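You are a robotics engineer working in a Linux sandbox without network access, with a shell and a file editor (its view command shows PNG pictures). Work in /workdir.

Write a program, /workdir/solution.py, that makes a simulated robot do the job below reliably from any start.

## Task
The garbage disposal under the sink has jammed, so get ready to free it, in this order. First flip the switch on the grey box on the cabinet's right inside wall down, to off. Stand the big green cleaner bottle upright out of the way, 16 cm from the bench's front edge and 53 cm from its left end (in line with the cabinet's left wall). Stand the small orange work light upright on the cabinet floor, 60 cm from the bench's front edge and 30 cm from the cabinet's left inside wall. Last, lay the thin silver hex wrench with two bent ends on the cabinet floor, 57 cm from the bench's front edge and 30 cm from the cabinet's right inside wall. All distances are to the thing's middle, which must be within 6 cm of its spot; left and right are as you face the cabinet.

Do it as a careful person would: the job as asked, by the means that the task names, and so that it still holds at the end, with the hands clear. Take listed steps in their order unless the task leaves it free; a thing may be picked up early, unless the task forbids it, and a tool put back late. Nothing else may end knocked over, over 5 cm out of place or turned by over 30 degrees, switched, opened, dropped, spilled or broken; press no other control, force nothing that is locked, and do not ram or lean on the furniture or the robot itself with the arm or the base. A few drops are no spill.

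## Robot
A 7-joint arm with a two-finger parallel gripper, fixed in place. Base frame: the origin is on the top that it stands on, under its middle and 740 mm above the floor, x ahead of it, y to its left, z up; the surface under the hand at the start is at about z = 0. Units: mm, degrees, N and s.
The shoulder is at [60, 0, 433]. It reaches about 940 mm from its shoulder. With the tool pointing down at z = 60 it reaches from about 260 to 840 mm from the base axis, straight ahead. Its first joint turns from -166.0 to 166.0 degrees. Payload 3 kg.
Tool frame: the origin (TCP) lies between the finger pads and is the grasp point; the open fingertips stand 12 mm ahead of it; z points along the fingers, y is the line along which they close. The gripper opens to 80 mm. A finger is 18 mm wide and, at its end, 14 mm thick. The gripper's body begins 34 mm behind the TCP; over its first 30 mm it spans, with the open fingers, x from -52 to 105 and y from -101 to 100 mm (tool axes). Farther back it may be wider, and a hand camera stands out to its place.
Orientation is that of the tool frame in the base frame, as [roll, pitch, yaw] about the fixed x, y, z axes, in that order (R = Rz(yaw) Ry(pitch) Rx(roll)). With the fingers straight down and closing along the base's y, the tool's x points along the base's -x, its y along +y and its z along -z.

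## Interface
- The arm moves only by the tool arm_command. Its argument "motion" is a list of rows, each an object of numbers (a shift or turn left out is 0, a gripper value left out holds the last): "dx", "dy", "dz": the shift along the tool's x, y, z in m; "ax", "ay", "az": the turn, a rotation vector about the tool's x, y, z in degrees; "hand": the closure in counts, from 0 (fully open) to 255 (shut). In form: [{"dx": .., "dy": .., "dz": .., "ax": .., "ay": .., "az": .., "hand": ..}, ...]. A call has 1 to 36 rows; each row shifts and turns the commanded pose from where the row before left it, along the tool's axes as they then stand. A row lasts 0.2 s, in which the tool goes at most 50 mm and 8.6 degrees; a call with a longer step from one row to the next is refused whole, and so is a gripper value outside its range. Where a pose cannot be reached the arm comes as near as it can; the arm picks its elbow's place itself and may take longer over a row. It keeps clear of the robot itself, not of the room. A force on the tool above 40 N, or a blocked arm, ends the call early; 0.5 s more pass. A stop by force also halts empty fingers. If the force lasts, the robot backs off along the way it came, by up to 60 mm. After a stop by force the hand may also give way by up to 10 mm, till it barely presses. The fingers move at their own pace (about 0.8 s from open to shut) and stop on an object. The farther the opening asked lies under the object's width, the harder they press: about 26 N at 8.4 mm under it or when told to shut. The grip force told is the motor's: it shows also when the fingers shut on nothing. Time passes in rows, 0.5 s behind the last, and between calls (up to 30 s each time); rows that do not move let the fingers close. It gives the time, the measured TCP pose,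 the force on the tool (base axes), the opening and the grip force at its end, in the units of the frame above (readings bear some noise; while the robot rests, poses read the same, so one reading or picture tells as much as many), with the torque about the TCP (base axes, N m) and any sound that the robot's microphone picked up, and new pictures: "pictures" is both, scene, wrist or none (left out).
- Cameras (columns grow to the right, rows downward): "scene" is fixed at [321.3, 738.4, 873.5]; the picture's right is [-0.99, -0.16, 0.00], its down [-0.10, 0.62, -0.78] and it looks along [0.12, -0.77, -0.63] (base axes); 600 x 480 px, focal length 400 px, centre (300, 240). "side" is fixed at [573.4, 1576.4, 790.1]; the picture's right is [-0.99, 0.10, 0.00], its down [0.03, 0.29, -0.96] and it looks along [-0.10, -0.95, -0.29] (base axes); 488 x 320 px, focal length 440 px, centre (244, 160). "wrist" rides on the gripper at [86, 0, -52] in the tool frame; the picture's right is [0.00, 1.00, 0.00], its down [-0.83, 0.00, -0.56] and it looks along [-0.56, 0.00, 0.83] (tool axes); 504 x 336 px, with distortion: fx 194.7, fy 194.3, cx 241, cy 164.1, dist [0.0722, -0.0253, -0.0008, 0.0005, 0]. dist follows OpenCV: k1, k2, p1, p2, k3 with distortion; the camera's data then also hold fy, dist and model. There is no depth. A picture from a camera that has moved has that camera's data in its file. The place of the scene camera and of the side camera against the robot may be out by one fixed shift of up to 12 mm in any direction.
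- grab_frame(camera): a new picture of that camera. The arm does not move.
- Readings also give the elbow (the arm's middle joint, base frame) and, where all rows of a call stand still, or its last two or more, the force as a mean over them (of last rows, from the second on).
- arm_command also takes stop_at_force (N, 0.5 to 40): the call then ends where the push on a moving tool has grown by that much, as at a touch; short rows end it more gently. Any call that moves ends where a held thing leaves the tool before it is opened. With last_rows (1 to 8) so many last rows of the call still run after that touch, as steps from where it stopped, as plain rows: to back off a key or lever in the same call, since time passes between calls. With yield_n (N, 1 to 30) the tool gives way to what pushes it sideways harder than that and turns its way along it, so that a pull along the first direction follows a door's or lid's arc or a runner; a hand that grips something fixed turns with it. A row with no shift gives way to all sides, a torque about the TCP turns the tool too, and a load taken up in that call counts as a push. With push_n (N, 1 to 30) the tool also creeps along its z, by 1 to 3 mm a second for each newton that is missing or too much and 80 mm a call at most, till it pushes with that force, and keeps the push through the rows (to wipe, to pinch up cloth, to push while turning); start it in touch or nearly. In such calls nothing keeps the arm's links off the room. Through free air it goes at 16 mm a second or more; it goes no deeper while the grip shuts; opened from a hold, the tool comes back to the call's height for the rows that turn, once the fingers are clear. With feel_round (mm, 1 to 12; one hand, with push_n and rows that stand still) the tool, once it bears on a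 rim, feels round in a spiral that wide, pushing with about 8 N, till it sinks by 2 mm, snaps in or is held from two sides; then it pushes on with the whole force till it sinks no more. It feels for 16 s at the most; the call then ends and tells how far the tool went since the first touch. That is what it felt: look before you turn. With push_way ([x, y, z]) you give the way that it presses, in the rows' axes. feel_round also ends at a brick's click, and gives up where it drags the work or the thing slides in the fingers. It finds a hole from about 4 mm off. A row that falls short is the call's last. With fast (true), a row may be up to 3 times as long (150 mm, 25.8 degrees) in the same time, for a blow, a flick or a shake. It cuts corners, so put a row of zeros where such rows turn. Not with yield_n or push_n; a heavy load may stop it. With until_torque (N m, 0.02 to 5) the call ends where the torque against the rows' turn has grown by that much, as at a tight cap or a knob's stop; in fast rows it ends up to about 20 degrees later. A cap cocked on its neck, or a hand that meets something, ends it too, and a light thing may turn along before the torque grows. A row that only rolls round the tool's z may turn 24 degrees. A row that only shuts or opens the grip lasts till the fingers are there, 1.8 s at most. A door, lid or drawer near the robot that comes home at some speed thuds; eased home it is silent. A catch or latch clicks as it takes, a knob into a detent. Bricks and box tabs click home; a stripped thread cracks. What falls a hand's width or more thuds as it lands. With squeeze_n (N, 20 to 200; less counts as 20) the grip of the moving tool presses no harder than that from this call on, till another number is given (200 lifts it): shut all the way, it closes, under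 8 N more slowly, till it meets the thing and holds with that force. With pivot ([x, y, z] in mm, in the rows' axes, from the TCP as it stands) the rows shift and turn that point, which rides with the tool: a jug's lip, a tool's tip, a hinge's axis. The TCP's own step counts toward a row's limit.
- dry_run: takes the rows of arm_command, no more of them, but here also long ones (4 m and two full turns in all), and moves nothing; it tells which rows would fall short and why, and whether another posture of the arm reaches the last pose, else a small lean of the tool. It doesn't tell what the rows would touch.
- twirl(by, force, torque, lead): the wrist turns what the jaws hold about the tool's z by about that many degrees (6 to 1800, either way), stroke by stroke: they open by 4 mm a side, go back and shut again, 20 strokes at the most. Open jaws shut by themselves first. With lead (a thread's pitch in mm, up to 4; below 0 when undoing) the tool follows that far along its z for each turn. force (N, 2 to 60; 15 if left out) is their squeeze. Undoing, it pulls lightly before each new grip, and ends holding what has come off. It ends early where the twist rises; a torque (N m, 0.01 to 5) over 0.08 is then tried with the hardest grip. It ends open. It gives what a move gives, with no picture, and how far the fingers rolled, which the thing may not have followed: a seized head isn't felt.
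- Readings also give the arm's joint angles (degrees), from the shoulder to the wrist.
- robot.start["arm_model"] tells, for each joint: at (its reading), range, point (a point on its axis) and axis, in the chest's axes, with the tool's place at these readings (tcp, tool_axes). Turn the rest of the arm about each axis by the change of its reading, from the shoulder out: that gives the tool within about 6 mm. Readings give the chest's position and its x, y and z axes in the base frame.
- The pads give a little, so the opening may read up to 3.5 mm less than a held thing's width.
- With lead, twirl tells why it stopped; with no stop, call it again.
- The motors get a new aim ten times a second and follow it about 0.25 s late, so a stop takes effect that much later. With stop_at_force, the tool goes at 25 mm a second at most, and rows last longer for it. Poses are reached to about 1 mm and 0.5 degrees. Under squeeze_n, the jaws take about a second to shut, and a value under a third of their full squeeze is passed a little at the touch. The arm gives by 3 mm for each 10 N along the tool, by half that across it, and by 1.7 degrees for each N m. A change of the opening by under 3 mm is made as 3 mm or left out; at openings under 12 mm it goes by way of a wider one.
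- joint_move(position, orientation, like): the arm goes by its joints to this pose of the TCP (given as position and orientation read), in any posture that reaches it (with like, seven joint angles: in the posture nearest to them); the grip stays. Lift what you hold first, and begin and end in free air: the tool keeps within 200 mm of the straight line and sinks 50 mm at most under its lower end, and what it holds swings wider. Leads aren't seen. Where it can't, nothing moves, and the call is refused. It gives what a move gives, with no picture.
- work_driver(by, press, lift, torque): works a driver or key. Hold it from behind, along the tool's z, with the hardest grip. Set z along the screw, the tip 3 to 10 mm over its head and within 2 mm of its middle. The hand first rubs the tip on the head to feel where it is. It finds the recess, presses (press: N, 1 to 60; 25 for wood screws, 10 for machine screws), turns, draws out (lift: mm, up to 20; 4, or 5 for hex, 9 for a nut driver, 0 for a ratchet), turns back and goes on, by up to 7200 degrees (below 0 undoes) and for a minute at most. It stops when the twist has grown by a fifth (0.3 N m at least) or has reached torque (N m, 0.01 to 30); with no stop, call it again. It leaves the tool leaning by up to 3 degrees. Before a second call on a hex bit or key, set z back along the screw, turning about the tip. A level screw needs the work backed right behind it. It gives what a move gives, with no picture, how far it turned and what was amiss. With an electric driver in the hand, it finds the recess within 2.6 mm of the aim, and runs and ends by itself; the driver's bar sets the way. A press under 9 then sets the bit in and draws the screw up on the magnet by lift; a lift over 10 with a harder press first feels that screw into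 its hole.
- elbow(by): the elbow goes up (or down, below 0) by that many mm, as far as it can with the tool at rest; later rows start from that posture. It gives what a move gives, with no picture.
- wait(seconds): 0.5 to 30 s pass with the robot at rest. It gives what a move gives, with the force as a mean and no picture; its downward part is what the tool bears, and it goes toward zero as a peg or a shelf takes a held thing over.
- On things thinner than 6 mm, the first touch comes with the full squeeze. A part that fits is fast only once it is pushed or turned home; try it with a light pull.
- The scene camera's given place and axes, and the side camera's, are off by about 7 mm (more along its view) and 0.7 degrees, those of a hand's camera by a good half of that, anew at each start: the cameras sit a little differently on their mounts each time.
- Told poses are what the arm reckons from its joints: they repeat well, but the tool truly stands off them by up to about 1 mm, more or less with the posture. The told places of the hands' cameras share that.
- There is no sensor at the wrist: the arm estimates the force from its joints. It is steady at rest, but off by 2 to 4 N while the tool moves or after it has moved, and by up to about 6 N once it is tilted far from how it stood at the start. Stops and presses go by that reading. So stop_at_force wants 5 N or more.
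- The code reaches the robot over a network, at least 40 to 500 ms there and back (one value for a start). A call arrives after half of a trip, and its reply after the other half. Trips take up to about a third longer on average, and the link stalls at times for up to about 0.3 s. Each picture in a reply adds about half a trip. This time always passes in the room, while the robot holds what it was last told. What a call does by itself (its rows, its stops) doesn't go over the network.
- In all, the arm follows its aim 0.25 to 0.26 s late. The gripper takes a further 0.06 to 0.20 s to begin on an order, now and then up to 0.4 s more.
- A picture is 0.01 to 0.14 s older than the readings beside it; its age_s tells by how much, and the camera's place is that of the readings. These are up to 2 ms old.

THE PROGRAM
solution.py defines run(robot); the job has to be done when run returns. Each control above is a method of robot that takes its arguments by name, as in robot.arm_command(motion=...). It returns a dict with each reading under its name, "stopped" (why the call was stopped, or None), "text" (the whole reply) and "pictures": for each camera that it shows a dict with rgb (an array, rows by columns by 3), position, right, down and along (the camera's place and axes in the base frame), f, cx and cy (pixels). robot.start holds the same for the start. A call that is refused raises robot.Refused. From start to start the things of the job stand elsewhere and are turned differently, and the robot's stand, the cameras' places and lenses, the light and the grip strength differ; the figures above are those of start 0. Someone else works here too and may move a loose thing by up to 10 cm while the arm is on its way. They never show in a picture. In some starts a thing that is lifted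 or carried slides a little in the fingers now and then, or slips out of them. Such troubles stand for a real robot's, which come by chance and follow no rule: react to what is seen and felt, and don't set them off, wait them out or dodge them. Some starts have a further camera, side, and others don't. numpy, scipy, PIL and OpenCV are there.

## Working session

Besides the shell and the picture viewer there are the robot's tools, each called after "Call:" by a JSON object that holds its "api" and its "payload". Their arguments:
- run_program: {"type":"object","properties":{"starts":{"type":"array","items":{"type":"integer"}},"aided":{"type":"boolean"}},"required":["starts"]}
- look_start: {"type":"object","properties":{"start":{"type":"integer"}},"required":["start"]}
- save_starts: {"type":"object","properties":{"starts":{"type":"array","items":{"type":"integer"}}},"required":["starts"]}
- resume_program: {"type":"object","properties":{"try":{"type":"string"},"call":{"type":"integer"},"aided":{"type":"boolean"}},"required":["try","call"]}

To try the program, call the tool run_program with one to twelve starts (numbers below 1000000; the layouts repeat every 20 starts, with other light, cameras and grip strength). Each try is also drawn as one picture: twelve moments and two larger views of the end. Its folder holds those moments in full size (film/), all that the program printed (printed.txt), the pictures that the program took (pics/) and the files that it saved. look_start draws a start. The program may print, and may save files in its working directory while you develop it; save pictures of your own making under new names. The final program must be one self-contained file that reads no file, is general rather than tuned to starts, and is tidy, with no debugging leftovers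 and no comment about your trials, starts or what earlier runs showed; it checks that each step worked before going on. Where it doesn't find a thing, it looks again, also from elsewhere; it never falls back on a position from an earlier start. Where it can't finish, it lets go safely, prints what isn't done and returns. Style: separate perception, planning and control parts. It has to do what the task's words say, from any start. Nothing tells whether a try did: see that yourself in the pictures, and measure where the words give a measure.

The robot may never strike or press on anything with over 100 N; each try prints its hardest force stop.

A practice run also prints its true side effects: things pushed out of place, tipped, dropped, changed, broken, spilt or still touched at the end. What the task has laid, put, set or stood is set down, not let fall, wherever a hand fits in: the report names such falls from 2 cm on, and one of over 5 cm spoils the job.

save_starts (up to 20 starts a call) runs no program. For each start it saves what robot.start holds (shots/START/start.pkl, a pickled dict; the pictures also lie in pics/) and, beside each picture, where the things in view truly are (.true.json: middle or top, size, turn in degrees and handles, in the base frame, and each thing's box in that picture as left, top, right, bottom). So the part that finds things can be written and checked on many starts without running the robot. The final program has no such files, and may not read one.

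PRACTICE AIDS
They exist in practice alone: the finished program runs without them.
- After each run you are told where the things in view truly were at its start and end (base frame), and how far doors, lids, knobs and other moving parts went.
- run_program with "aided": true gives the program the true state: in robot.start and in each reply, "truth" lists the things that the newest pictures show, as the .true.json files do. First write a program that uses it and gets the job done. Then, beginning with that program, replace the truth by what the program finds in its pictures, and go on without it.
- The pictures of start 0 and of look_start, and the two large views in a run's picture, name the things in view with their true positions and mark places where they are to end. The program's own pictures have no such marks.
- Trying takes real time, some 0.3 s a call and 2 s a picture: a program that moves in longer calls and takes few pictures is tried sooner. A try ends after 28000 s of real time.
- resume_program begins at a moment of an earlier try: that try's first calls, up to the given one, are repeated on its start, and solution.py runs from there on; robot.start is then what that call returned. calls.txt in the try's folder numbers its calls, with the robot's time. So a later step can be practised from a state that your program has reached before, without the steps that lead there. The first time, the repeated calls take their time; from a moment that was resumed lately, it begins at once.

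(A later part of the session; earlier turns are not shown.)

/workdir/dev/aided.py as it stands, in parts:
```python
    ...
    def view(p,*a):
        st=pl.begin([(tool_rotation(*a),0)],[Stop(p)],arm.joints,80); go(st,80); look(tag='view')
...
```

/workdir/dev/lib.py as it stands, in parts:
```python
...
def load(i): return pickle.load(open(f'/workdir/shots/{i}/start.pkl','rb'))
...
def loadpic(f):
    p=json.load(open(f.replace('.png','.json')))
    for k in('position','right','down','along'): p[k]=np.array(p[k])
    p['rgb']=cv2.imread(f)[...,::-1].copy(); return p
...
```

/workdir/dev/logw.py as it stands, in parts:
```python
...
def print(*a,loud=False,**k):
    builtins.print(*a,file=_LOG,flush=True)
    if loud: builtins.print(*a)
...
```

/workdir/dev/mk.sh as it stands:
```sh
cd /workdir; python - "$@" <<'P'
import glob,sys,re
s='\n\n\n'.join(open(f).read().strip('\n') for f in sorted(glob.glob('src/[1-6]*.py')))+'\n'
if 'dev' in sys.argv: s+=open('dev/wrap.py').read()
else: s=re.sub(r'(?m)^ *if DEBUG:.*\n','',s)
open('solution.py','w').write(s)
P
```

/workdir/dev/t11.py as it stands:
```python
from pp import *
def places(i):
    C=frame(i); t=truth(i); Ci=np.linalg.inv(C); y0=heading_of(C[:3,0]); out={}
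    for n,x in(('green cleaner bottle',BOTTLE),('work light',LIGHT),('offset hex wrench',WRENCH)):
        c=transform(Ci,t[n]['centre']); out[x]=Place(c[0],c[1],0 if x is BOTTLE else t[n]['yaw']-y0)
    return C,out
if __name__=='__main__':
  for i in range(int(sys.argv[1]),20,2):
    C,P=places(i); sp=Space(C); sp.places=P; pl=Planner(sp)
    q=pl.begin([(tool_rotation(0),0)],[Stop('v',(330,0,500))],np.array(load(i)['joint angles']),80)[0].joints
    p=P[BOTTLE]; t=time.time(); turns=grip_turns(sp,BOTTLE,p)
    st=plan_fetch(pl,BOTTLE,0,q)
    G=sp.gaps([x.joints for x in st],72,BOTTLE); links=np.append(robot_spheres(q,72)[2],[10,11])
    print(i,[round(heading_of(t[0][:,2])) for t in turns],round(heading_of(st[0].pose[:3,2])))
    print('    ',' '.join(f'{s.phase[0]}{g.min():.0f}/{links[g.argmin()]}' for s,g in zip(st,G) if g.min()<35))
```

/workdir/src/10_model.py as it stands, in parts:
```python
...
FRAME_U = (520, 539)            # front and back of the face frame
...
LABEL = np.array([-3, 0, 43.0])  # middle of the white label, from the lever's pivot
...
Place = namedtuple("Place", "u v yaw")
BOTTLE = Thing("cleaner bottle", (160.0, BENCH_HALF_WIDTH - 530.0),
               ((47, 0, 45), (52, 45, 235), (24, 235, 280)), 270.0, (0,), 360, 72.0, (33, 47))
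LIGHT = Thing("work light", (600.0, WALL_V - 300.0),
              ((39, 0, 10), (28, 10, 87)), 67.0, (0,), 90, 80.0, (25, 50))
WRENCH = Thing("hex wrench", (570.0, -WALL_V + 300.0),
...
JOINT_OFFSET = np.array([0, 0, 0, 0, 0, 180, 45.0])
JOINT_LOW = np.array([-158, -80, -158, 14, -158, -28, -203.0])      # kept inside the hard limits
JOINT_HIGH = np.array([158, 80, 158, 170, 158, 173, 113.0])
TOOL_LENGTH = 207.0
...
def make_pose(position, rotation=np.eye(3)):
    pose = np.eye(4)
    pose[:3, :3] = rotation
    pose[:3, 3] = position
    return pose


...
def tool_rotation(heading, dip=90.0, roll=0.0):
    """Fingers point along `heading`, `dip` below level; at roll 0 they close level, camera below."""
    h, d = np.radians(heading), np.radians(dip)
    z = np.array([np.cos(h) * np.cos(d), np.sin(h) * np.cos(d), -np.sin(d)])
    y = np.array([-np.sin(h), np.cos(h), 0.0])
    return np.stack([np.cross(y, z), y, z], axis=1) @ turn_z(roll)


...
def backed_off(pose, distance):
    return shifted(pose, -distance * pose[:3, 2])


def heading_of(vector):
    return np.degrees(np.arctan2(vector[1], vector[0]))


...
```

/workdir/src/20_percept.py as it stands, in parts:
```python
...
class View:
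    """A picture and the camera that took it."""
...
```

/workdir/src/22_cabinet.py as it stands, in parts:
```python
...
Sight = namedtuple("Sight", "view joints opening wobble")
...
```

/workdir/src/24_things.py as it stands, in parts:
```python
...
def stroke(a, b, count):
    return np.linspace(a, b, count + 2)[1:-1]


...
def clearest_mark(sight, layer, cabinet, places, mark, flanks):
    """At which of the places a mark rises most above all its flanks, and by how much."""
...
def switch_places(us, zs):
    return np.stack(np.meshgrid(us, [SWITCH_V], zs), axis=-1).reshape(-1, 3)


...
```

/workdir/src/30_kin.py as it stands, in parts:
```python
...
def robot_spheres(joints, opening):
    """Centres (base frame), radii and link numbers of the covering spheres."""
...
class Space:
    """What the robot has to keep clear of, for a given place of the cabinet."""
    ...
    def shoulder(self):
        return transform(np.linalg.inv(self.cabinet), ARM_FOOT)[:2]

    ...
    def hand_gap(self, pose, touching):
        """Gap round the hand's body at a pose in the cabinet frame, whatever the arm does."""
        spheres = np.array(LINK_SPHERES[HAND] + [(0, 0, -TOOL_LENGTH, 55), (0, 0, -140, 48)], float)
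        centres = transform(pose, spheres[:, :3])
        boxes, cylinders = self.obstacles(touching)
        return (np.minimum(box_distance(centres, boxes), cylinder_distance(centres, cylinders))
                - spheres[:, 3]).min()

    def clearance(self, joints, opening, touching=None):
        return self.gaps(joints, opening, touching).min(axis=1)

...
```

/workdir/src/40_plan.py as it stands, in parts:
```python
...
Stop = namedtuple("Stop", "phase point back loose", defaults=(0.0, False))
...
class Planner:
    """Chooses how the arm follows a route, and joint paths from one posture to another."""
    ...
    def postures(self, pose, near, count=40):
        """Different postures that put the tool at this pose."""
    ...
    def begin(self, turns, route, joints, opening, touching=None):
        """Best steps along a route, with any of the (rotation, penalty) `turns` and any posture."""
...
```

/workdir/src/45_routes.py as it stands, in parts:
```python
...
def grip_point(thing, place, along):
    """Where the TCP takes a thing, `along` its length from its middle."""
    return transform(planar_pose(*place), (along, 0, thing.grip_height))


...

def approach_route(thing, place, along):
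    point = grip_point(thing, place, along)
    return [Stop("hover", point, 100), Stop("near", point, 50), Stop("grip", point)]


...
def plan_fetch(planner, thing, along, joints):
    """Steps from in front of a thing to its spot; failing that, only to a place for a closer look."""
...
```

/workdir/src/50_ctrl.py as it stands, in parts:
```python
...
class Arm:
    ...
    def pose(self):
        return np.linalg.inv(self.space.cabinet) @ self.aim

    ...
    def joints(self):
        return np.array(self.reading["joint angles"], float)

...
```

```bash
cd /workdir; sed -i 's/80.0, (25, 50))/80.0, (25, 55))/' src/10_model.py; sh dev/mk.sh dev; cat dev/pp.py; cat > dev/t15.py <<'E'
from t11 import *
import pp
G=plan_fetch.__globals__
var=sys.argv[1]
def make(dips,slack,pen):
    def grip_turns(space, thing, place):
        point = grip_point(thing, place, 0)
        outward = heading_of(point[:2] - space.shoulder)
        out=[]
        for dip in dips:
            turns = [tool_rotation(heading, dip, 180) for heading in np.arange(outward - 90, outward + 91, 2)]
            gaps = np.array([min(space.hand_gap(backed_off(make_pose(point, turn), back), thing) for back in (0, 50, 100))
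                         for turn in turns])
            roomy = np.flatnonzero(gaps > min(30, gaps.max() - slack))
            out+=[(turns[index], pen*dip) for index in roomy[::len(roomy) // 10 + 1]]
        return out
    return grip_turns
if 'L' in var:
    JOINT_LOW[:]=[-160,-88,-160,14,-160,-28,-203]; JOINT_HIGH[:]=[160,88,160,170,160,173,113]
if 'D' in var: G['grip_turns']=make((2,10),3,1)
if 'S' in var: G['grip_turns']=make((2,),7,1)
tot=0;n=0
for i in (3,4,5,6,12,13,14,15,16,17,18,19,0,1,8):
  out=[]; t=time.time()
  for k in range(5):
    C,P=places(i); sp=Space(C); sp.places=P; pl=Planner(sp); pl.random=np.random.default_rng(k)
    q=pl.begin([(tool_rotation(0),0)],[Stop('v',(330,0,500))],np.array(load(i)['joint angles']),80)[0].joints
    P[BOTTLE]=Place(722+[0,6,-6,6,-6][k],355+[0,8,8,-3,-3][k],0)
    st=plan_fetch(pl,BOTTLE,0,q); ok=st and len(st)>1; tot+=bool(ok); n+=1
    if ok: J=np.array([x.joints for x in st])
    out.append('h%d/d%d/g%d/s%d/w%d'%(heading_of(st[0].pose[:3,2]),round(-np.degrees(np.arcsin(st[0].pose[2,2]))),sp.clearance(J,72,BOTTLE).min(),np.minimum(J-JOINT_LOW,JOINT_HIGH-J).min(),sum(x.swivel for x in st)) if ok else 'FAIL' if st else 'NONE')
  print(i,sp.shoulder.round(),*out,round((time.time()-t)/5,1),flush=True)
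print(tot,n)
E
cd dev; export OMP_NUM_THREADS=1; (python t15.py x > /tmp/a.txt & python t15.py L > /tmp/b.txt; wait); cat /tmp/a.txt /tmp/b.txt
```

```text
import numpy as np,time,sys
from lib import *
exec(''.join(open(f).read() for f in sorted(glob.glob('/workdir/src/[1-4]*.py'))))
np.set_printoptions(suppress=True,linewidth=200,precision=2)
def draw(im,view,pose,edges,k,col=(0,255,0)):
    px=(view.pixels(transform(pose,edges))+.5)*k-.5
    for a,b in px:
        if np.isfinite(a).all() and np.isfinite(b).all(): cv2.line(im,tuple((a*8).round().astype(int)),tuple((b*8).round().astype(int)),col,1,cv2.LINE_AA,3)
def show(view,k,g=0.7): return gam(cv2.resize(view.rgb[...,::-1].astype(np.uint8),None,fx=k,fy=k,interpolation=cv2.INTER_CUBIC),g)
def wrists(d): return sorted(glob.glob(f'/workdir/runs/{d}/pics/*_wrist.png'))
def cerr(C,est,at=(500,0,0)):
    D=np.linalg.inv(C)@est; return np.array([*(transform(D,at)-at)[:2],heading_of(D[:3,0])])
STARTS=list(range(20))+list(range(40,80))
DEBUG=[0]
3 [ 180. -100.] h28/d2/g15/s3/w7 h32/d2/g10/s-1/w6 FAIL h25/d2/g14/s5/w3 h26/d2/g15/s4/w3 1.9
4 [ 180. -100.] h28/d2/g15/s2/w7 h32/d2/g13/s-1/w6 FAIL h25/d2/g14/s5/w4 h26/d2/g15/s4/w3 1.3
5 [163. -58.] h26/d2/g12/s1/w4 FAIL FAIL h23/d2/g12/s3/w0 h26/d2/g16/s1/w3 1.1
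6 [163. -58.] h26/d2/g12/s2/w2 FAIL FAIL h23/d2/g12/s3/w0 h26/d2/g16/s1/w1 1.4
12 [163. -58.] h26/d2/g12/s2/w1 FAIL FAIL h23/d2/g12/s4/w0 h26/d2/g16/s1/w1 1.5
13 [163. -58.] h26/d2/g12/s1/w4 FAIL FAIL h23/d2/g12/s3/w0 h26/d2/g16/s1/w3 1.2
14 [163. -58.] h26/d2/g12/s2/w2 FAIL FAIL h23/d2/g12/s4/w0 h26/d2/g16/s1/w1 1.5
15 [ 180. -100.] h28/d2/g15/s3/w7 h32/d2/g13/s-1/w6 FAIL h25/d2/g14/s5/w3 h26/d2/g15/s4/w3 1.6
16 [ 180. -100.] h28/d2/g15/s2/w8 h32/d2/g13/s-1/w6 FAIL h25/d2/g14/s5/w4 h26/d2/g15/s4/w3 1.6
17 [163. -58.] h26/d2/g12/s2/w2 FAIL FAIL h23/d2/g12/s3/w0 h26/d2/g16/s1/w1 1.5
18 [ 180. -100.] h28/d2/g15/s3/w7 h32/d2/g13/s-1/w6 FAIL h25/d2/g14/s5/w4 h26/d2/g15/s4/w3 1.7
19 [163. -58.] h26/d2/g12/s1/w2 FAIL FAIL h23/d2/g12/s4/w0 h26/d2/g16/s1/w1 1.1
0 [ 162. -157.] h28/d2/g15/s6/w0 h32/d2/g13/s3/w1 h35/d2/g17/s0/w0 h23/d2/g12/s11/w0 h26/d2/g16/s7/w0 1.9
1 [ 180. -150.] h28/d2/g16/s5/w4 h31/d2/g11/s3/w4 h35/d2/g18/s0/w8 h24/d2/g13/s5/w2 h27/d2/g16/s6/w3 1.7
8 [ 162. -108.] h27/d2/g14/s4/w0 h31/d2/g12/s0/w2 NONE h25/d2/g14/s5/w0 h25/d2/g14/s5/w0 1.8
55 75
3 [ 180. -100.] h28/d2/g15/s4/w3 h32/d2/g10/s0/w6 h34/d2/g13/s-2/w9 h25/d2/g11/s5/w2 h26/d2/g15/s5/w3 2.3
4 [ 180. -100.] h28/d2/g15/s4/w4 h32/d2/g13/s0/w5 h34/d2/g17/s-2/w6 h25/d2/g11/s5/w2 h26/d2/g15/s6/w3 1.5
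5 [163. -58.] h26/d2/g12/s2/w0 h32/d2/g13/s-2/w3 FAIL h23/d2/g12/s4/w0 h26/d2/g16/s1/w0 1.5
6 [163. -58.] h26/d2/g12/s3/w0 FAIL FAIL h23/d2/g12/s5/w0 h26/d2/g16/s2/w0 1.7
12 [163. -58.] h26/d2/g12/s2/w0 FAIL FAIL h23/d2/g12/s5/w0 h26/d2/g16/s2/w0 1.9
13 [163. -58.] h26/d2/g12/s2/w1 h32/d2/g13/s-2/w5 FAIL h23/d2/g12/s3/w0 h26/d2/g16/s1/w0 1.4
14 [163. -58.] h26/d2/g12/s2/w0 FAIL FAIL h23/d2/g12/s5/w0 h26/d2/g16/s2/w0 1.7
15 [ 180. -100.] h28/d2/g15/s4/w6 h32/d2/g13/s0/w6 h34/d2/g13/s-2/w9 h25/d2/g11/s5/w2 h26/d2/g15/s5/w3 2.1
16 [ 180. -100.] h28/d2/g15/s5/w4 h32/d2/g13/s0/w6 h34/d2/g17/s-2/w9 h25/d2/g11/s5/w2 h26/d2/g15/s6/w3 1.9
17 [163. -58.] h26/d2/g12/s3/w0 FAIL FAIL h23/d2/g12/s5/w0 h26/d2/g16/s2/w0 1.6
18 [ 180. -100.] h28/d2/g15/s4/w6 h32/d2/g13/s0/w6 h34/d2/g13/s-2/w9 h25/d2/g11/s5/w2 h26/d2/g15/s5/w3 2.0
19 [163. -58.] h26/d2/g12/s2/w0 h32/d2/g13/s-2/w3 FAIL h23/d2/g12/s5/w0 h26/d2/g16/s2/w0 1.5
0 [ 162. -157.] h28/d2/g15/s6/w0 h32/d2/g13/s4/w0 h35/d2/g17/s1/w1 h23/d2/g12/s13/w0 h28/d2/g18/s7/w0 1.9
1 [ 180. -150.] h28/d2/g16/s7/w4 h31/d2/g11/s5/w4 h35/d2/g18/s0/w7 h24/d2/g13/s6/w2 h27/d2/g16/s9/w3 1.7
8 [ 162. -108.] h27/d2/g14/s5/w0 h31/d2/g12/s1/w3 h36/d2/g19/s-2/w7 h25/d2/g14/s5/w0 h27/d2/g17/s5/w0 2.1
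64 75
```

```bash
cd /workdir/dev; export OMP_NUM_THREADS=1; (python t15.py LD > /tmp/a.txt & python t15.py LS > /tmp/b.txt; wait); cat /tmp/a.txt /tmp/b.txt
```

```text
3 [ 180. -100.] h28/d2/g15/s4/w3 h32/d2/g10/s0/w6 h34/d2/g13/s-2/w9 h25/d2/g11/s5/w2 h26/d2/g15/s5/w3 2.6
4 [ 180. -100.] h28/d2/g15/s5/w4 h32/d2/g13/s0/w6 h34/d2/g17/s-2/w6 h25/d2/g11/s5/w2 h26/d2/g15/s6/w3 1.9
5 [163. -58.] h26/d2/g12/s2/w0 h32/d2/g13/s-2/w3 FAIL h23/d2/g12/s4/w0 h26/d2/g16/s1/w0 1.7
6 [163. -58.] h26/d2/g12/s3/w0 FAIL FAIL h23/d2/g12/s5/w0 h26/d2/g16/s2/w0 1.8
12 [163. -58.] h26/d2/g12/s2/w0 FAIL FAIL h23/d2/g12/s5/w0 h26/d2/g16/s2/w0 2.0
13 [163. -58.] h26/d2/g12/s2/w1 h32/d2/g13/s-2/w5 FAIL h23/d2/g12/s3/w0 h26/d2/g16/s1/w0 1.7
14 [163. -58.] h26/d2/g12/s2/w0 FAIL FAIL h23/d2/g12/s5/w0 h26/d2/g16/s2/w0 2.0
15 [ 180. -100.] h28/d2/g15/s4/w6 h32/d2/g13/s0/w6 h34/d2/g13/s-2/w9 h25/d2/g11/s5/w2 h26/d2/g15/s5/w3 2.1
16 [ 180. -100.] h28/d2/g15/s5/w4 h32/d2/g13/s0/w6 h34/d2/g17/s-2/w9 h25/d2/g11/s5/w2 h26/d2/g15/s6/w3 1.9
17 [163. -58.] h26/d2/g12/s3/w0 FAIL FAIL h23/d2/g12/s5/w0 h26/d2/g16/s2/w0 1.9
18 [ 180. -100.] h28/d2/g15/s4/w6 h32/d2/g13/s0/w6 h34/d2/g13/s-2/w9 h25/d2/g11/s5/w2 h26/d2/g15/s5/w3 2.2
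19 [163. -58.] h26/d2/g12/s2/w0 h32/d2/g13/s-2/w3 FAIL h23/d2/g12/s5/w0 h26/d2/g16/s2/w0 1.6
0 [ 162. -157.] h28/d2/g15/s6/w0 h32/d2/g13/s4/w0 h35/d2/g17/s1/w1 h23/d2/g12/s13/w0 h28/d2/g18/s7/w0 1.9
1 [ 180. -150.] h28/d2/g16/s7/w4 h31/d2/g11/s5/w4 h35/d2/g18/s0/w7 h24/d2/g13/s6/w2 h27/d2/g16/s10/w3 1.9
8 [ 162. -108.] h27/d2/g14/s5/w0 h31/d2/g12/s1/w3 h36/d2/g19/s-2/w7 h25/d2/g14/s5/w0 h27/d2/g17/s5/w0 1.8
64 75
3 [ 180. -100.] h28/d2/g15/s5/w5 h30/d2/g10/s3/w9 h32/d2/g14/s0/w5 h23/d2/g11/s7/w2 h28/d2/g18/s4/w4 2.3
4 [ 180. -100.] h28/d2/g15/s5/w4 h30/d2/g10/s3/w6 h32/d2/g14/s0/w5 h23/d2/g11/s7/w4 h26/d2/g15/s6/w3 2.2
5 [163. -58.] h26/d2/g12/s3/w2 h28/d2/g8/s1/w3 h43/d2/g7/s-1/w1 h23/d2/g12/s3/w1 h24/d2/g13/s4/w0 2.0
6 [163. -58.] h26/d2/g12/s3/w0 h28/d2/g8/s1/w1 FAIL h23/d2/g12/s5/w0 h24/d2/g13/s4/w0 1.8
12 [163. -58.] h26/d2/g12/s3/w0 h28/d2/g8/s1/w0 FAIL h23/d2/g12/s5/w0 h24/d2/g13/s4/w0 2.0
13 [163. -58.] h26/d2/g12/s3/w3 h28/d2/g8/s1/w2 h43/d2/g7/s-1/w1 h23/d2/g12/s4/w1 h24/d2/g13/s4/w0 1.7
14 [163. -58.] h26/d2/g12/s3/w0 FAIL FAIL h23/d2/g12/s5/w0 h24/d2/g13/s4/w0 2.0
15 [ 180. -100.] h28/d2/g15/s5/w4 h30/d2/g10/s3/w6 h32/d2/g14/s0/w5 h23/d2/g11/s7/w4 h28/d2/g18/s2/w4 2.1
16 [ 180. -100.] h28/d2/g15/s4/w5 h30/d2/g10/s3/w9 h32/d2/g14/s0/w4 h23/d2/g11/s5/w7 h26/d2/g15/s6/w3 1.8
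17 [163. -58.] h26/d2/g12/s3/w0 h28/d2/g8/s1/w0 FAIL h23/d2/g12/s5/w0 h24/d2/g13/s4/w0 2.2
18 [ 180. -100.] h28/d2/g15/s5/w4 h30/d2/g10/s3/w7 h32/d2/g14/s0/w5 h23/d2/g11/s6/w4 h28/d2/g18/s4/w7 2.3
19 [163. -58.] h26/d2/g12/s3/w2 h28/d2/g8/s1/w3 h43/d2/g7/s-1/w1 h23/d2/g12/s5/w0 h24/d2/g13/s4/w0 1.8
0 [ 162. -157.] h28/d2/g15/s7/w0 h32/d2/g13/s4/w0 h33/d2/g14/s3/w0 h25/d2/g13/s10/w0 h28/d2/g18/s8/w0 1.9
1 [ 180. -150.] h28/d2/g16/s6/w3 h29/d2/g8/s7/w4 h31/d2/g12/s4/w4 h26/d2/g13/s5/w2 h29/d2/g18/s6/w3 1.8
8 [ 162. -108.] h27/d2/g14/s4/w0 h29/d2/g9/s2/w0 h32/d2/g13/s1/w3 h25/d2/g14/s5/w0 h27/d2/g17/s5/w0 1.8
70 75
```

```bash
cd /workdir/dev; export OMP_NUM_THREADS=1; cat > t16.py <<'E'
from t11 import *
JOINT_LOW[:]=[-160,-88,-160,14,-160,-28,-203]; JOINT_HIGH[:]=[160,88,160,170,160,173,113]
i=6
C,P=places(i); sp=Space(C); sp.places=P; pl=Planner(sp)
q=pl.begin([(tool_rotation(0),0)],[Stop('v',(330,0,500))],np.array(load(i)['joint angles']),80)[0].joints
st=plan_fetch(pl,BOTTLE,0,q)
G=sp.gaps([x.joints for x in st],72,BOTTLE); links=np.append(robot_spheres(q,72)[2],[10,11])
for s,g in zip(st,G): print(s.phase,s.pose[:3,3].round(),round(heading_of(s.pose[:3,2])),s.joints.round(),s.swivel,round(g.min()),links[g.argmin()])
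# all postures at grip for shifted bottle
P[BOTTLE]=Place(716,363,0)
for dip in(-10,-4,2,10,20):
 for h in(24,28,32,36,40,46):
  out=[]
  for back in(0,100):
    pose=backed_off(make_pose((716,363,270),tool_rotation(h,dip,180)),back)
    Q=np.array(pl.postures(pose,q,100))
    if not len(Q): out.append('none'); continue
    c=sp.clearance(Q,72,BOTTLE); k=c.argmax(); out.append((round(sp.hand_gap(pose,BOTTLE)),round(c[k]),Q[k].round().astype(int).tolist()))
  print(dip,h,*out)
E
python t16.py
```

```text
hover [633. 310. 273.] 26 [  65.   46.  -61.  136. -152.   54.   27.] False 39 7
near [655. 321. 273.] 26 [  61.   48.  -60.  131. -153.   52.   27.] False 38 7
near [678. 332. 272.] 26 [  57.   50.  -59.  127. -154.   50.   28.] False 35 7
grip [700. 344. 271.] 26 [  53.   52.  -58.  122. -154.   48.   28.] False 24 7
grip [722. 355. 270.] 26 [  50.   54.  -56.  116. -155.   46.   28.] False 13 7
carry [722. 355. 284.] 26 [  50.   52.  -58.  117. -156.   45.   28.] False 13 7
carry [722. 355. 297.] 26 [  51.   51.  -59.  117. -157.   44.   27.] False 13 7
carry [711. 342. 304.] 20 [  55.   50.  -61.  119. -148.   41.   22.] False 18 7
carry [700. 330. 310.] 20 [  57.   48.  -63.  123. -149.   42.   22.] False 29 7
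carry [700. 330. 310.] 20 [  57.   48.  -63.  123. -149.   42.   22.] False 29 7
carry [680. 320. 310.] 20 [  61.   46.  -64.  127. -149.   44.   22.] False 39 6
carry [660. 310. 310.] 20 [  65.   45.  -66.  132. -148.   45.   21.] False 43 7
carry [640. 300. 310.] 14 [  70.   45.  -68.  134. -138.   43.   15.] False 40 7
carry [620. 290. 310.] 8 [  75.   45.  -71.  137. -126.   41.    8.] False 39 7
carry [604. 274. 310.] 2 [  79.   45.  -73.  139. -116.   40.    2.] False 47 7
carry [588. 258. 310.] -4 [  82.   45.  -74.  142. -106.   41.   -5.] False 55 7
carry [572. 242. 310.] -10 [ 86.  44. -75. 144. -95.  42. -12.] False 65 7
carry [556. 226. 310.] -16 [ 88.  43. -75. 146. -86.  46. -18.] False 75 6
carry [540. 210. 310.] -22 [ 91.  41. -75. 148. -77.  50. -23.] False 75 11
carry [520. 200. 310.] -28 [ 93.  40. -74. 148. -69.  55. -27.] False 73 11
carry [500. 190. 310.] -28 [ 98.  38. -76. 152. -68.  57. -27.] False 68 10
carry [480. 180. 310.] -28 [103.  36. -77. 154. -66.  59. -26.] False 52 10
carry [457. 180. 310.] -28 [108.  34. -78. 156. -64.  62. -27.] False 47 10
carry [433. 180. 310.] -28 [112.  32. -79. 157. -61.  65. -27.] False 44 10
carry [410. 180. 310.] -28 [117.  30. -79. 158. -58.  69. -27.] False 43 10
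carry [390. 190. 310.] -28 [119.  29. -77. 157. -54.  71. -28.] False 54 10
carry [370. 200. 310.] -28 [121.  29. -75. 156. -51.  74. -29.] False 56 2
carry [350. 210. 310.] -28 [122.  29. -73. 154. -48.  76. -30.] False 51 2
carry [340. 220. 310.] -28 [121.  29. -71. 152. -46.  78. -31.] False 50 2
carry [330. 230. 310.] -28 [121.  30. -69. 150. -44.  79. -32.] False 48 2
carry [320. 250. 310.] -28 [119.  32. -67. 147. -42.  80. -34.] False 49 2
carry [310. 270. 310.] -28 [117.  34. -64. 143. -41.  81. -35.] False 50 2
carry [300. 290. 310.] -28 [116.  36. -62. 139. -39.  82. -37.] False 52 2
carry [290. 310. 310.] -28 [114.  38. -60. 135. -37.  83. -39.] False 55 2
carry [274. 326. 310.] -28 [113.  40. -58. 132. -35.  85. -40.] False 54 2
carry [258. 342. 310.] -28 [112.  42. -57. 128. -34.  87. -42.] False 53 2
carry [241. 359. 310.] -28 [112.  43. -55. 124. -32.  89. -43.] False 53 2
carry [225. 375. 310.] -28 [111.  45. -54. 120. -31.  91. -45.] False 54 2
carry [209. 391. 310.] -28 [110.  48. -53. 115. -30.  93. -46.] False 55 2
carry [192. 408. 310.] -28 [109.  50. -52. 110. -28.  96. -47.] False 58 2
carry [176. 424. 310.] -28 [107.  52. -50. 106. -27.  98. -49.] False 61 2
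carry [160. 440. 310.] -28 [106.  54. -50. 100. -26. 101. -50.] False 64 11
lower [160. 440. 289.] -28 [105.  57. -48.  99. -25. 100. -49.] False 64 11
lower [160. 440. 268.] -28 [104.  59. -47.  98. -24.  99. -48.] False 64 11
leave [140. 450. 270.] -28 [104.  60. -46.  94. -23. 102. -49.] False 64 11
leave [120. 461. 272.] -28 [103.  62. -46.  89. -22. 105. -50.] False 64 11
leave [110. 466. 292.] -28 [103.  61. -46.  87. -23. 108. -52.] False 63 11
leave [ 99. 472. 312.] -28 [104.  61. -47.  85. -24. 110. -53.] False 63 11
leave [ 89. 477. 333.] -28 [104.  60. -48.  82. -25. 112. -55.] False 63 11
-10 24 (1, 1, [-75, 88, 68, 119, 152, 71, -65]) (22, 22, [97, -88, -117, 136, 147, 81, -68])
-10 28 (6, 6, [17, 38, -21, 120, -160, 74, 5]) (33, 33, [12, 31, -12, 139, -160, 88, 2])
-10 32 (12, 12, [44, 53, -49, 119, -154, 67, 25]) (44, 44, [-89, 88, 64, 135, 142, 68, -64])
-10 36 (18, 18, [-79, 88, 70, 117, 145, 55, -58]) (52, 52, [-128, -49, 131, 138, -155, 81, 30])
-10 40 (17, 17, [-124, -72, 117, 119, -152, 65, 47]) (40, 40, [75, 88, -64, 135, -140, 64, 62])
-10 46 (9, 9, [62, 88, -69, 119, -150, 65, 63]) (23, 23, [-109, -88, 117, 136, -144, 74, 66])
-4 24 (1, 1, [-77, 88, 70, 120, 160, 68, -69]) (22, 22, [79, 80, -70, 131, -136, 39, 46])
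-4 28 (7, 7, [102, -88, -109, 119, 158, 62, -68]) (34, 34, [91, -88, -113, 138, 153, 71, -71])
-4 32 (13, 13, [101, -88, -109, 118, 155, 57, -66]) (45, 45, [-91, 88, 67, 137, 151, 64, -69])
-4 36 (19, 19, [-80, 88, 72, 117, 153, 51, -64]) (54, 54, [-122, -48, 124, 139, -159, 71, 33])
-4 40 (17, 17, [64, 88, -71, 118, -154, 53, 65]) (42, 42, [-94, 84, 68, 135, 147, 52, -61])
-4 46 (9, 9, [63, 88, -71, 119, -157, 62, 67]) (24, 24, [-106, -88, 113, 138, -153, 70, 70])
2 24 (2, 2, [43, 46, -48, 117, -152, 48, 16]) (22, 22, [16, 22, -15, 138, -155, 67, -4])
2 28 (7, 7, [36, 41, -41, 118, -159, 53, 14]) (34, 34, [29, 23, -29, 139, -160, 65, 4])
2 32 (13, 13, [58, 68, -65, 116, -159, 45, 47]) (45, 45, [-108, -60, 113, 137, -157, 53, 44])
2 36 none (54, 54, [-95, 88, 71, 137, 159, 53, -74])
2 40 (17, 17, [99, -88, -107, 115, 160, 42, -68]) (42, 42, [84, -86, -108, 135, 157, 47, -70])
2 46 (9, 0, [99, -88, -106, 113, 155, 33, -65]) (24, 24, [85, -78, -108, 133, 152, 40, -58])
10 24 (1, 1, [25, 35, -31, 116, -156, 43, 3]) (22, 22, [78, 68, -74, 130, -160, 29, 54])
10 28 none none
10 32 none none
10 36 none none
10 40 none none
10 46 none none
20 24 (-1, -10, [27, 35, -35, 110, -158, 27, 5]) (22, 22, [47, 21, -50, 130, -155, 31, 0])
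20 28 (4, -62, [-40, 34, 34, 114, -160, 38, -31]) (32, 2, [-6, 13, 2, 133, -160, 36, -12])
20 32 none none
20 36 none none
20 40 none none
20 46 none (19, 19, [69, 51, -76, 137, 160, 53, 60])
```

```bash
cd /workdir/dev; export OMP_NUM_THREADS=1; sed -i 's/pen\*dip/pen*abs(dip-2)/' t15.py; sed -i "s/^tot=0;n=0/if 'U' in var: G['grip_turns']=make((2,-6),3,1)\nif 'V' in var: G['grip_turns']=make((-5,),4,1)\ntot=0;n=0/" t15.py; (python t15.py LU > /tmp/a.txt & python t15.py LV > /tmp/b.txt; wait); cat /tmp/a.txt /tmp/b.txt
```

```text
3 [ 180. -100.] h28/d-6/g14/s5/w5 h32/d-6/g10/s5/w6 h36/d-6/g12/s2/w7 h25/d-6/g14/s5/w1 h26/d2/g15/s6/w3 2.3
4 [ 180. -100.] h28/d-6/g14/s4/w4 h32/d-6/g12/s5/w5 h36/d-6/g19/s2/w7 h25/d-6/g14/s5/w1 h26/d2/g15/s6/w3 2.0
5 [163. -58.] h28/d-6/g15/s5/w0 h32/d-6/g13/s6/w3 h37/d-6/g19/s3/w2 h23/d-6/g12/s4/w0 h28/d-6/g18/s4/w0 2.1
6 [163. -58.] h28/d-6/g15/s6/w0 h32/d-6/g13/s6/w0 h37/d-6/g11/s3/w0 h23/d2/g12/s5/w0 h28/d-6/g18/s4/w0 2.6
12 [163. -58.] h28/d-6/g15/s6/w0 h32/d-6/g13/s6/w0 h37/d-6/g11/s3/w1 h25/d-6/g13/s7/w0 h28/d-6/g18/s4/w0 2.6
13 [163. -58.] h28/d-6/g15/s5/w0 h32/d-6/g13/s6/w1 h37/d-6/g19/s3/w1 h23/d-6/g12/s5/w0 h28/d-6/g18/s4/w0 2.0
14 [163. -58.] h28/d-6/g15/s6/w0 h32/d-6/g13/s6/w0 h37/d-6/g11/s3/w0 h25/d-6/g13/s7/w0 h28/d-6/g18/s6/w0 2.7
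15 [ 180. -100.] h28/d-6/g14/s5/w5 h32/d-6/g12/s5/w6 h36/d-6/g12/s2/w7 h25/d-6/g14/s5/w1 h26/d2/g15/s5/w3 2.4
16 [ 180. -100.] h28/d-6/g14/s4/w4 h32/d-6/g12/s5/w6 h36/d-6/g19/s2/w9 h25/d-6/g14/s3/w1 h26/d2/g15/s6/w3 2.3
17 [163. -58.] h28/d-6/g15/s6/w0 h32/d-6/g13/s6/w0 h37/d-6/g11/s3/w0 h23/d-6/g12/s8/w0 h28/d-6/g18/s4/w0 2.6
18 [ 180. -100.] h28/d-6/g14/s5/w5 h32/d-6/g12/s5/w6 h36/d-6/g12/s2/w7 h25/d-6/g14/s5/w1 h26/d2/g15/s5/w3 2.3
19 [163. -58.] h28/d-6/g15/s5/w0 h32/d-6/g13/s6/w3 h37/d-6/g19/s3/w2 h23/d2/g12/s5/w0 h28/d-6/g18/s4/w0 1.9
0 [ 162. -157.] h28/d2/g15/s6/w0 h32/d-6/g13/s10/w0 h37/d-6/g19/s6/w0 h23/d2/g12/s13/w0 h28/d2/g18/s7/w0 2.1
1 [ 180. -150.] h28/d2/g16/s7/w4 h31/d2/g11/s5/w4 h35/d-6/g18/s4/w5 h24/d2/g13/s6/w2 h27/d2/g16/s10/w3 2.1
8 [ 162. -108.] h27/d2/g14/s5/w0 h33/d-6/g15/s6/w0 h36/d-6/g19/s5/w0 h25/d2/g14/s5/w0 h27/d2/g17/s5/w0 2.0
75 75
3 [ 180. -100.] h28/d-5/g14/s4/w4 h32/d-5/g10/s5/w7 h34/d-5/g14/s5/w9 h25/d-5/g14/s6/w2 h28/d-5/g18/s5/w5 2.2
4 [ 180. -100.] h28/d-5/g14/s3/w4 h32/d-5/g12/s5/w7 h34/d-5/g16/s5/w8 h25/d-5/g14/s6/w3 h26/d-5/g15/s5/w2 1.7
5 [163. -58.] h28/d-5/g15/s3/w0 h32/d-5/g13/s3/w1 h35/d-5/g17/s4/w2 h23/d-5/g12/s5/w0 h28/d-5/g18/s5/w0 1.9
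6 [163. -58.] h28/d-5/g15/s4/w0 h32/d-5/g13/s3/w0 h35/d-5/g13/s4/w0 h23/d-5/g12/s8/w0 h28/d-5/g18/s5/w0 2.4
12 [163. -58.] h28/d-5/g15/s4/w0 h32/d-5/g13/s3/w0 h35/d-5/g13/s4/w1 h25/d-5/g13/s6/w0 h28/d-5/g18/s5/w0 2.3
13 [163. -58.] h28/d-5/g15/s3/w0 h32/d-5/g13/s3/w1 h35/d-5/g17/s4/w2 h23/d-5/g12/s3/w0 h28/d-5/g18/s5/w1 1.9
14 [163. -58.] h28/d-5/g15/s5/w0 h32/d-5/g13/s3/w0 h35/d-5/g13/s4/w1 h25/d-5/g13/s6/w0 h28/d-5/g18/s5/w0 2.4
15 [ 180. -100.] h28/d-5/g14/s4/w4 h32/d-5/g12/s6/w7 h34/d-5/g14/s5/w9 h25/d-5/g14/s5/w3 h28/d-5/g18/s5/w5 2.1
16 [ 180. -100.] h28/d-5/g14/s3/w4 h32/d-5/g12/s6/w7 h34/d-5/g16/s5/w9 h25/d-5/g14/s5/w3 h28/d-5/g18/s4/w5 1.9
17 [163. -58.] h28/d-5/g15/s4/w0 h32/d-5/g13/s3/w0 h35/d-5/g13/s4/w1 h23/d-5/g12/s8/w0 h28/d-5/g18/s5/w0 2.3
18 [ 180. -100.] h28/d-5/g14/s4/w4 h32/d-5/g12/s6/w7 h34/d-5/g14/s5/w7 h25/d-5/g14/s6/w3 h28/d-5/g18/s5/w5 2.4
19 [163. -58.] h28/d-5/g15/s3/w0 h32/d-5/g13/s3/w1 h35/d-5/g17/s4/w2 h25/d-5/g13/s6/w0 h28/d-5/g18/s5/w0 2.0
0 [ 162. -157.] h28/d-5/g15/s5/w0 h32/d-5/g13/s5/w0 h37/d-5/g19/s8/w1 h25/d-5/g13/s7/w0 h28/d-5/g18/s8/w0 1.8
1 [ 180. -150.] h28/d-5/g16/s6/w2 h31/d-5/g11/s4/w2 h35/d-5/g18/s5/w6 h24/d-5/g12/s7/w1 h27/d-5/g16/s8/w3 1.9
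8 [ 162. -108.] h29/d-5/g15/s5/w0 h33/d-5/g15/s7/w0 h36/d-5/g19/s5/w1 h25/d-5/g13/s3/w0 h27/d-5/g17/s5/w0 2.0
75 75
```

```bash
cd /workdir; export OMP_NUM_THREADS=1; python - <<'E'
import re
p='src/10_model.py'; s=open(p).read()
s=s.replace("[-158, -80, -158, 14, -158, -28, -203.0]","[-160, -88, -160, 14, -160, -28, -203.0]").replace("[158, 80, 158, 170, 158, 173, 113.0]","[160, 88, 160, 170, 160, 173, 113.0]")
open(p,'w').write(s)
p='src/45_routes.py'; s=open(p).read()
a=s.index("    point = grip_point(thing, place, 0)\n    outward"); b=s.index("def approach_route")
s=s[:a]+'''    point = grip_point(thing, place, 0)
    headings = heading_of(point[:2] - space.shoulder) + np.arange(-90, 91, 2)
    gaps = np.array([min(space.hand_gap(backed_off(pose, back), thing) for back in (0, 50, 100))
                     for pose in (make_pose(point, tool_rotation(heading, 0, 180)) for heading in headings)])
    roomy = headings[gaps > min(30, gaps.max() - 3)]
    return [(tool_rotation(heading, dip, 180), penalty)
            for heading in roomy[::len(roomy) // 8 + 1] for dip, penalty in SIDE_GRIP_DIPS]


'''+s[b:]
s=s.replace("LIFTS = ","SIDE_GRIP_DIPS = ((2, 0), (-6, 8))      # and penalties; pointing up a little spares the wrist's joints\nLIFTS = ")
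open(p,'w').write(s)
E
cd dev; cat > t17.py <<'E'
from t11 import *
for i in map(int,sys.argv[1:]):
  C,P=places(i); sp=Space(C); sp.places=P; pl=Planner(sp); print(i,sp.shoulder.round(),P[LIGHT])
  q=pl.begin([(tool_rotation(0),0)],[Stop('v',(330,0,500))],np.array(load(i)['joint angles']),80)[0].joints
  for u in (800,770,745,722,690,660,625):
    out=[]
    for v in (385,370,355,325,290,255):
      if np.hypot(u-722,v-355)>105 or np.hypot(u-800,v-165)<145: out.append(' '*18); continue
      P[BOTTLE]=Place(u,v,0)
      st=plan_fetch(pl,BOTTLE,0,q); ok=st and len(st)>1
      if ok: J=np.array([x.joints for x in st])
      out.append(('h%d/d%d/g%d/s%d'%(heading_of(st[0].pose[:3,2]),round(-np.degrees(np.arcsin(st[0].pose[2,2]))),sp.clearance(J,72,BOTTLE).min(),np.minimum(J-JOINT_LOW,JOINT_HIGH-J).min()) if ok else 'FAIL' if st else 'NONE').ljust(18))
    print(u,*out,flush=True)
E
(python t17.py 6 3 0 > /tmp/a.txt & python t17.py 2 7 9 > /tmp/b.txt; wait); cat /tmp/a.txt /tmp/b.txt
```

```text
6 [163. -58.] Place(u=np.float64(442.3151877953999), v=np.float64(310.82903986938413), yaw=np.float64(-43.0))
800 FAIL               FAIL               FAIL               NONE                                                    
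770 FAIL               FAIL               FAIL               NONE                                                    
745 h43/d-6/g7/s2      h34/d-6/g8/s5      h23/d2/g8/s5       h5/d2/g5/s8                                             
722 h46/d-6/g8/s0      h39/d-6/g9/s4      h28/d-6/g15/s4     h12/d2/g20/s8      h1/d2/g12/s7                         
690 h54/d-6/g17/s0     h47/d-6/g22/s0     h38/d-6/g28/s4     h19/d2/g33/s7      h9/d2/g32/s6                         
660 h65/d-6/g13/s-2    h58/d-6/g30/s0     h45/d-6/g30/s2     h21/d2/g30/s6      h6/d2/g36/s7                         
625 h75/d-6/g30/s1     h72/d2/g24/s2      h71/d2/g16/s4      h33/d-6/g31/s5                                          
3 [ 180. -100.] Place(u=np.float64(447.0), v=np.float64(265.0), yaw=np.float64(-167.0))
800 FAIL               FAIL               FAIL               NONE                                                    
770 FAIL               FAIL               FAIL               NONE                                                    
745 h42/d-6/g6/s2      h33/d-6/g8/s2      h22/d2/g8/s9       FAIL                                                    
722 h47/d-6/g7/s1      h38/d-6/g10/s3     h28/d2/g15/s4      h12/d-6/g20/s5     h1/d2/g12/s5                         
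690 FAIL               FAIL               h35/d-6/g25/s2     h21/d2/g28/s5      h9/d2/g30/s12                        
660 h65/d-6/g4/s-2     h56/d2/g8/s-2      FAIL               h21/d2/g27/s8      h13/d2/g31/s6                        
625 h75/d-6/g23/s0     h72/d-6/g20/s-1    h71/d-6/g18/s1     h33/d-6/g31/s2                                          
0 [ 162. -157.] Place(u=np.float64(413.3238097667515), v=np.float64(211.1269837220809), yaw=np.float64(-62.0))
800 FAIL               FAIL               FAIL               NONE                                                    
770 FAIL               FAIL               FAIL               NONE                                                    
745 h42/d-6/g7/s0      h34/d-6/g8/s6      h23/d2/g8/s14      h5/d2/g6/s13                                            
722 h46/d-6/g12/s1     h39/d-6/g16/s4     h28/d2/g15/s8      h10/d2/g19/s8      h0/d2/g13/s13                        
690 h53/d-6/g17/s-2    h46/d-6/g28/s0     h36/d-6/g26/s5     h20/d2/g34/s12     h6/d2/g33/s12                        
660 FAIL               h58/d-6/g27/s-1    h45/d-6/g30/s3     h26/d2/g36/s11     h25/d2/g36/s6                        
625 h75/d2/g21/s1      h72/d2/g16/s1      h55/d-6/g34/s0     h32/d2/g30/s6                                           
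2 [ 162. -108.] Place(u=np.float64(433.82990642116135), v=np.float64(329.2138161802343), yaw=np.float64(177.0))
800 NONE               FAIL               FAIL               NONE                                                    
770 FAIL               h30/d2/g2/s2       FAIL               NONE                                                    
745 h42/d-6/g6/s-2     h35/d-6/g10/s6     h22/d2/g7/s12      h6/d2/g9/s5                                             
722 h47/d-6/g8/s-2     h38/d-6/g10/s4     h27/d2/g14/s4      h11/d2/g21/s5      h1/d2/g12/s8                         
690 h53/d-6/g16/s0     h46/d-6/g23/s0     h39/d-6/g27/s3     h21/d2/g33/s10     h5/d2/g32/s6                         
660 h64/d2/g8/s-2      h59/d-6/g33/s-2    h48/d-6/g30/s2     h25/d2/g33/s7      h8/d2/g34/s7                         
625 h76/d2/g29/s0      h75/d-6/g24/s2     h71/d2/g21/s1      h33/d-6/g31/s7                                          
7 [ 180. -200.] Place(u=np.float64(424.0), v=np.float64(279.0), yaw=np.float64(-163.0))
800 FAIL               FAIL               FAIL               NONE                                                    
770 FAIL               h30/d2/g2/s5       FAIL               NONE                                                    
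745 h41/d-6/g5/s6      h33/d2/g7/s6       h22/d2/g7/s6       FAIL                                                    
722 h47/d-6/g8/s0      h38/d-6/g10/s5     h27/d2/g14/s6      h12/d2/g20/s5      h0/d2/g13/s5                         
690 h52/d-6/g16/s0     h48/d-6/g20/s2     h37/d-6/g28/s5     h19/d2/g30/s6      h9/d2/g31/s6                         
660 FAIL               h57/d-6/g10/s-2    h47/d-6/g30/s0     h21/d2/g30/s6      h7/d2/g38/s9                         
625 h76/d-6/g24/s0     h76/d-6/g19/s0     h51/d-6/g6/s0      h33/d2/g29/s6                                           
9 [ 180. -150.] Place(u=np.float64(396.0), v=np.float64(122.0), yaw=np.float64(136.0))
800 FAIL               FAIL               FAIL               NONE                                                    
770 FAIL               h29/d2/g2/s4       FAIL               NONE                                                    
745 h41/d-6/g5/s3      h34/d-6/g9/s4      h21/d-6/g6/s10     h6/d2/g7/s7                                             
722 h46/d-6/g13/s0     h39/d-6/g17/s2     h28/d-6/g16/s6     h11/d-6/g21/s5     h1/d-6/g12/s5                        
690 FAIL               h47/d-6/g29/s-1    h36/d-6/g27/s5     h20/d2/g29/s9      h4/d2/g33/s7                         
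660 FAIL               h57/d-6/g4/s-2     h48/d-6/g24/s-2    h22/d2/g28/s8      h8/d2/g34/s11                        
625 h76/d2/g22/s0      h75/d-6/g15/s1     h74/d2/g13/s2      h32/d2/g30/s6                                           
```

```bash
cd /workdir; grep -h "find_switch\|read_switch" runs/016*/log.txt | head -40; python -m pyflakes --version; python -m pycodestyle --version; awk 'length>105{print FILENAME": "FNR": "length}' src/*.py
```

```text
   # 11 find_switch  [599.0, -389.0, 304.0] [[0.55]] 0.8s
   # 18 read_switch  [[601.0, -389.0, 299.0], np.True_] [[0.11, 0.04]] 0.0s
   # 23 read_switch  [[602.0, -389.0, 299.0], np.False_] [[-0.0, 0.09]] 0.1s
   # 12 find_switch  [597.0, -389.0, 298.0] [[0.57]] 0.7s
   # 21 read_switch  [[600.0, -389.0, 299.5], np.True_] [[0.11, -0.0]] 0.1s
   # 26 read_switch  [[599.0, -389.0, 298.5], np.False_] [[0.0, 0.09]] 0.1s
   # 11 find_switch  [599.0, -389.0, 296.0] [[0.62]] 0.3s
   # 19 read_switch  [[599.0, -389.0, 298.0], np.True_] [[0.12, -0.0]] 0.1s
   # 24 read_switch  [[599.5, -389.0, 297.0], np.False_] [[0.02, 0.09]] 0.1s
   # 11 find_switch  None [[0.2]] 0.5s
   # 14 find_switch  None [[-1.0]] 0.5s
   # 17 find_switch  [599.0, -389.0, 302.0] [[0.61]] 1.3s
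   # 26 read_switch  [[602.5, -389.0, 299.0], np.True_] [[0.13, 0.03]] 0.1s
   # 31 read_switch  [[604.0, -389.0, 298.5], np.False_] [[-0.0, 0.1]] 0.0s
   # 11 find_switch  [595.0, -389.0, 296.0] [[0.64]] 0.6s
   # 20 read_switch  [[599.0, -389.0, 298.5], np.True_] [[0.11, -0.01]] 0.1s
   # 25 read_switch  [[599.0, -389.0, 297.5], np.False_] [[0.03, 0.11]] 0.2s
   # 12 find_switch  [599.0, -389.0, 304.0] [[0.61]] 0.5s
   # 21 read_switch  [[601.5, -389.0, 299.0], np.True_] [[0.12, 0.05]] 0.2s
   # 26 read_switch  [[601.5, -389.0, 298.5], np.False_] [[-0.0, 0.09]] 0.2s
   # 11 find_switch  [599.0, -389.0, 298.0] [[0.48]] 0.9s
   # 19 read_switch  [[599.5, -389.0, 298.5], np.True_] [[0.11, 0.01]] 0.2s
   # 24 read_switch  [[597.5, -389.0, 298.5], np.False_] [[0.01, 0.09]] 0.1s
   # 11 find_switch  [601.0, -389.0, 300.0] [[0.56]] 0.3s
   # 20 read_switch  [[602.0, -389.0, 297.0], np.True_] [[0.12, 0.04]] 0.0s
   # 25 read_switch  [[601.5, -389.0, 295.5], np.False_] [[0.0, 0.11]] 0.1s
   # 12 find_switch  [599.0, -389.0, 302.0] [[0.57]] 0.8s
   # 21 read_switch  [[601.5, -389.0, 299.5], np.True_] [[0.11, 0.02]] 0.2s
   # 26 read_switch  [[601.0, -389.0, 298.5], np.False_] [[-0.01, 0.11]] 0.2s
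   # 11 find_switch  None [[0.21]] 0.5s
   # 14 find_switch  None [[-1.0]] 0.4s
   # 17 find_switch  [603.0, -389.0, 296.0] [[0.58]] 1.2s
   # 24 read_switch  [[603.0, -389.0, 296.5], np.True_] [[0.12, -0.01]] 0.1s
   # 29 read_switch  [[603.0, -389.0, 295.5], np.False_] [[-0.0, 0.11]] 0.1s
src/22_cabinet.py: 146: 108
src/24_things.py: 48: 110
src/24_things.py: 51: 106
src/24_things.py: 79: 109
src/24_things.py: 92: 118
src/24_things.py: 121: 110
src/24_things.py: 123: 121
src/24_things.py: 145: 108
src/24_things.py: 161: 115
src/24_things.py: 190: 110
src/30_kin.py: 105: 106
src/30_kin.py: 111: 109
src/45_routes.py: 36: 109
src/60_job.py: 156: 112
src/60_job.py: 172: 107
src/60_job.py: 212: 113
src/60_job.py: 223: 107
python3.13: No module named pyflakes
python3.13: No module named pycodestyle
```

```bash
cd /workdir/dev; export OMP_NUM_THREADS=1; cat > t18.py <<'E'
from pp import *
import pickle
for d in sorted(glob.glob('/workdir/runs/01[56]_start*')):
    R=pickle.load(open(d+'/rec.pkl','rb')); F=sorted(glob.glob(d+'/pics/*_wrist.png'))
    F=[f for f in F if not f.endswith('000_wrist.png')]
    R=[r for r in R if r['camera']=='wrist']; C=R[-1]['cabinet']; out=[]
    assert len(F)==len(R),(len(F),len(R))
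    for r,f in list(zip(R,F))[:5]:
        s=Sight(View(loadpic(f),R[-1]['mount']),r['joints'],r['opening'],0)
        places = switch_places(np.arange(FRAME_U[1] + 10, 850, 2.0), np.arange(120, 480, 2.0))
        row = LABEL + stroke((0, -26, 0), (0, 26, 0), 6)
        label = np.concatenate([row + (0, 0, z) for z in (-4, 0, 4)])
        flanks = [row + (0, 0, 13), row - (0, 0, 13), LABEL + [(0, -34, 0)], LABEL + [(0, 34, 0)]]
        p,c=clearest_mark(s, s.view.light, C, places, label, flanks)
        if c>-1: out.append('%s:(%d,%d)%.2f'%(r['pose'][:3,3].round(-1).astype(int).tolist(),p[0],p[2],c))
    print(d[-3:],*out)
E
python t18.py
```

```text
102 [330, 0, 500]:(599,300)0.44 [330, 0, 500]:(597,300)0.42 [330, 0, 500]:(597,300)0.43 [330, 0, 500]:(597,300)0.43
103 [330, 0, 500]:(609,294)0.36 [330, 0, 500]:(609,294)0.30 [330, 0, 500]:(609,294)0.31 [330, 0, 500]:(609,294)0.32
104 [330, 0, 500]:(591,306)0.60 [330, 0, 500]:(595,304)0.61 [330, 0, 500]:(591,308)0.60 [330, 0, 500]:(591,308)0.61
105 [330, 0, 500]:(601,298)0.55 [340, 0, 500]:(599,300)0.57 [340, 0, 500]:(601,298)0.59 [340, 0, 500]:(601,298)0.58
106 [330, 0, 500]:(601,304)0.58 [330, 0, 500]:(599,304)0.62 [330, 0, 500]:(599,304)0.60 [330, 0, 500]:(599,304)0.60
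107 [330, 0, 500]:(599,302)0.47 [330, 0, 500]:(599,302)0.49 [330, 0, 500]:(599,302)0.49 [330, 0, 500]:(599,302)0.49
108 [330, 0, 500]:(599,298)0.58 [330, 10, 500]:(597,298)0.56 [330, 10, 500]:(597,298)0.56 [330, 10, 500]:(597,298)0.56
109 [330, 0, 500]:(597,296)0.59 [330, 10, 500]:(597,296)0.53 [330, 10, 500]:(597,296)0.50 [330, 10, 500]:(597,296)0.51
110 [330, 0, 500]:(595,304)0.63 [330, 0, 500]:(593,304)0.57 [330, 0, 500]:(597,302)0.56 [330, 0, 500]:(595,302)0.57
111 [330, 0, 500]:(599,300)0.40 [330, 0, 500]:(599,300)0.43 [330, 0, 500]:(599,298)0.42 [330, 0, 500]:(599,298)0.42
100 [330, 0, 500]:(599,304)0.55 [330, 0, 500]:(599,304)0.56 [330, 0, 500]:(597,306)0.56 [330, 0, 500]:(597,306)0.56
109 [330, 0, 500]:(599,296)0.59 [330, 10, 500]:(593,300)0.58 [330, 10, 500]:(593,300)0.56 [330, 10, 500]:(595,298)0.56
112 [330, 0, 500]:(599,298)0.62 [330, 0, 500]:(599,296)0.63 [330, 0, 500]:(597,300)0.63 [330, 0, 500]:(599,296)0.63
113 [330, 0, 500]:(609,294)0.29 [330, 0, 500]:(609,294)0.21 [330, 0, 500]:(609,294)0.21 [330, 0, 500]:(609,294)0.20
114 [330, 0, 500]:(597,294)0.60 [330, 0, 500]:(595,296)0.63 [330, 0, 500]:(599,294)0.62 [330, 0, 500]:(595,296)0.64
115 [330, 0, 500]:(597,304)0.66 [330, 0, 500]:(599,304)0.60 [330, 0, 500]:(599,304)0.60 [330, 0, 500]:(599,304)0.60
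116 [330, 0, 500]:(599,298)0.46 [340, 0, 500]:(599,298)0.47 [340, 0, 500]:(599,298)0.48 [340, 0, 500]:(599,298)0.47
117 [330, 0, 500]:(599,300)0.54 [330, 0, 500]:(601,300)0.57 [330, 0, 500]:(601,300)0.55 [330, 0, 500]:(601,298)0.57
118 [330, 0, 500]:(599,302)0.57 [330, 0, 500]:(599,302)0.56 [330, 0, 500]:(599,302)0.56 [330, 0, 500]:(599,302)0.58
119 [330, 0, 500]:(613,288)0.21 [340, 10, 500]:(613,288)0.23 [340, 10, 500]:(613,288)0.21 [340, 10, 500]:(613,288)0.21
```

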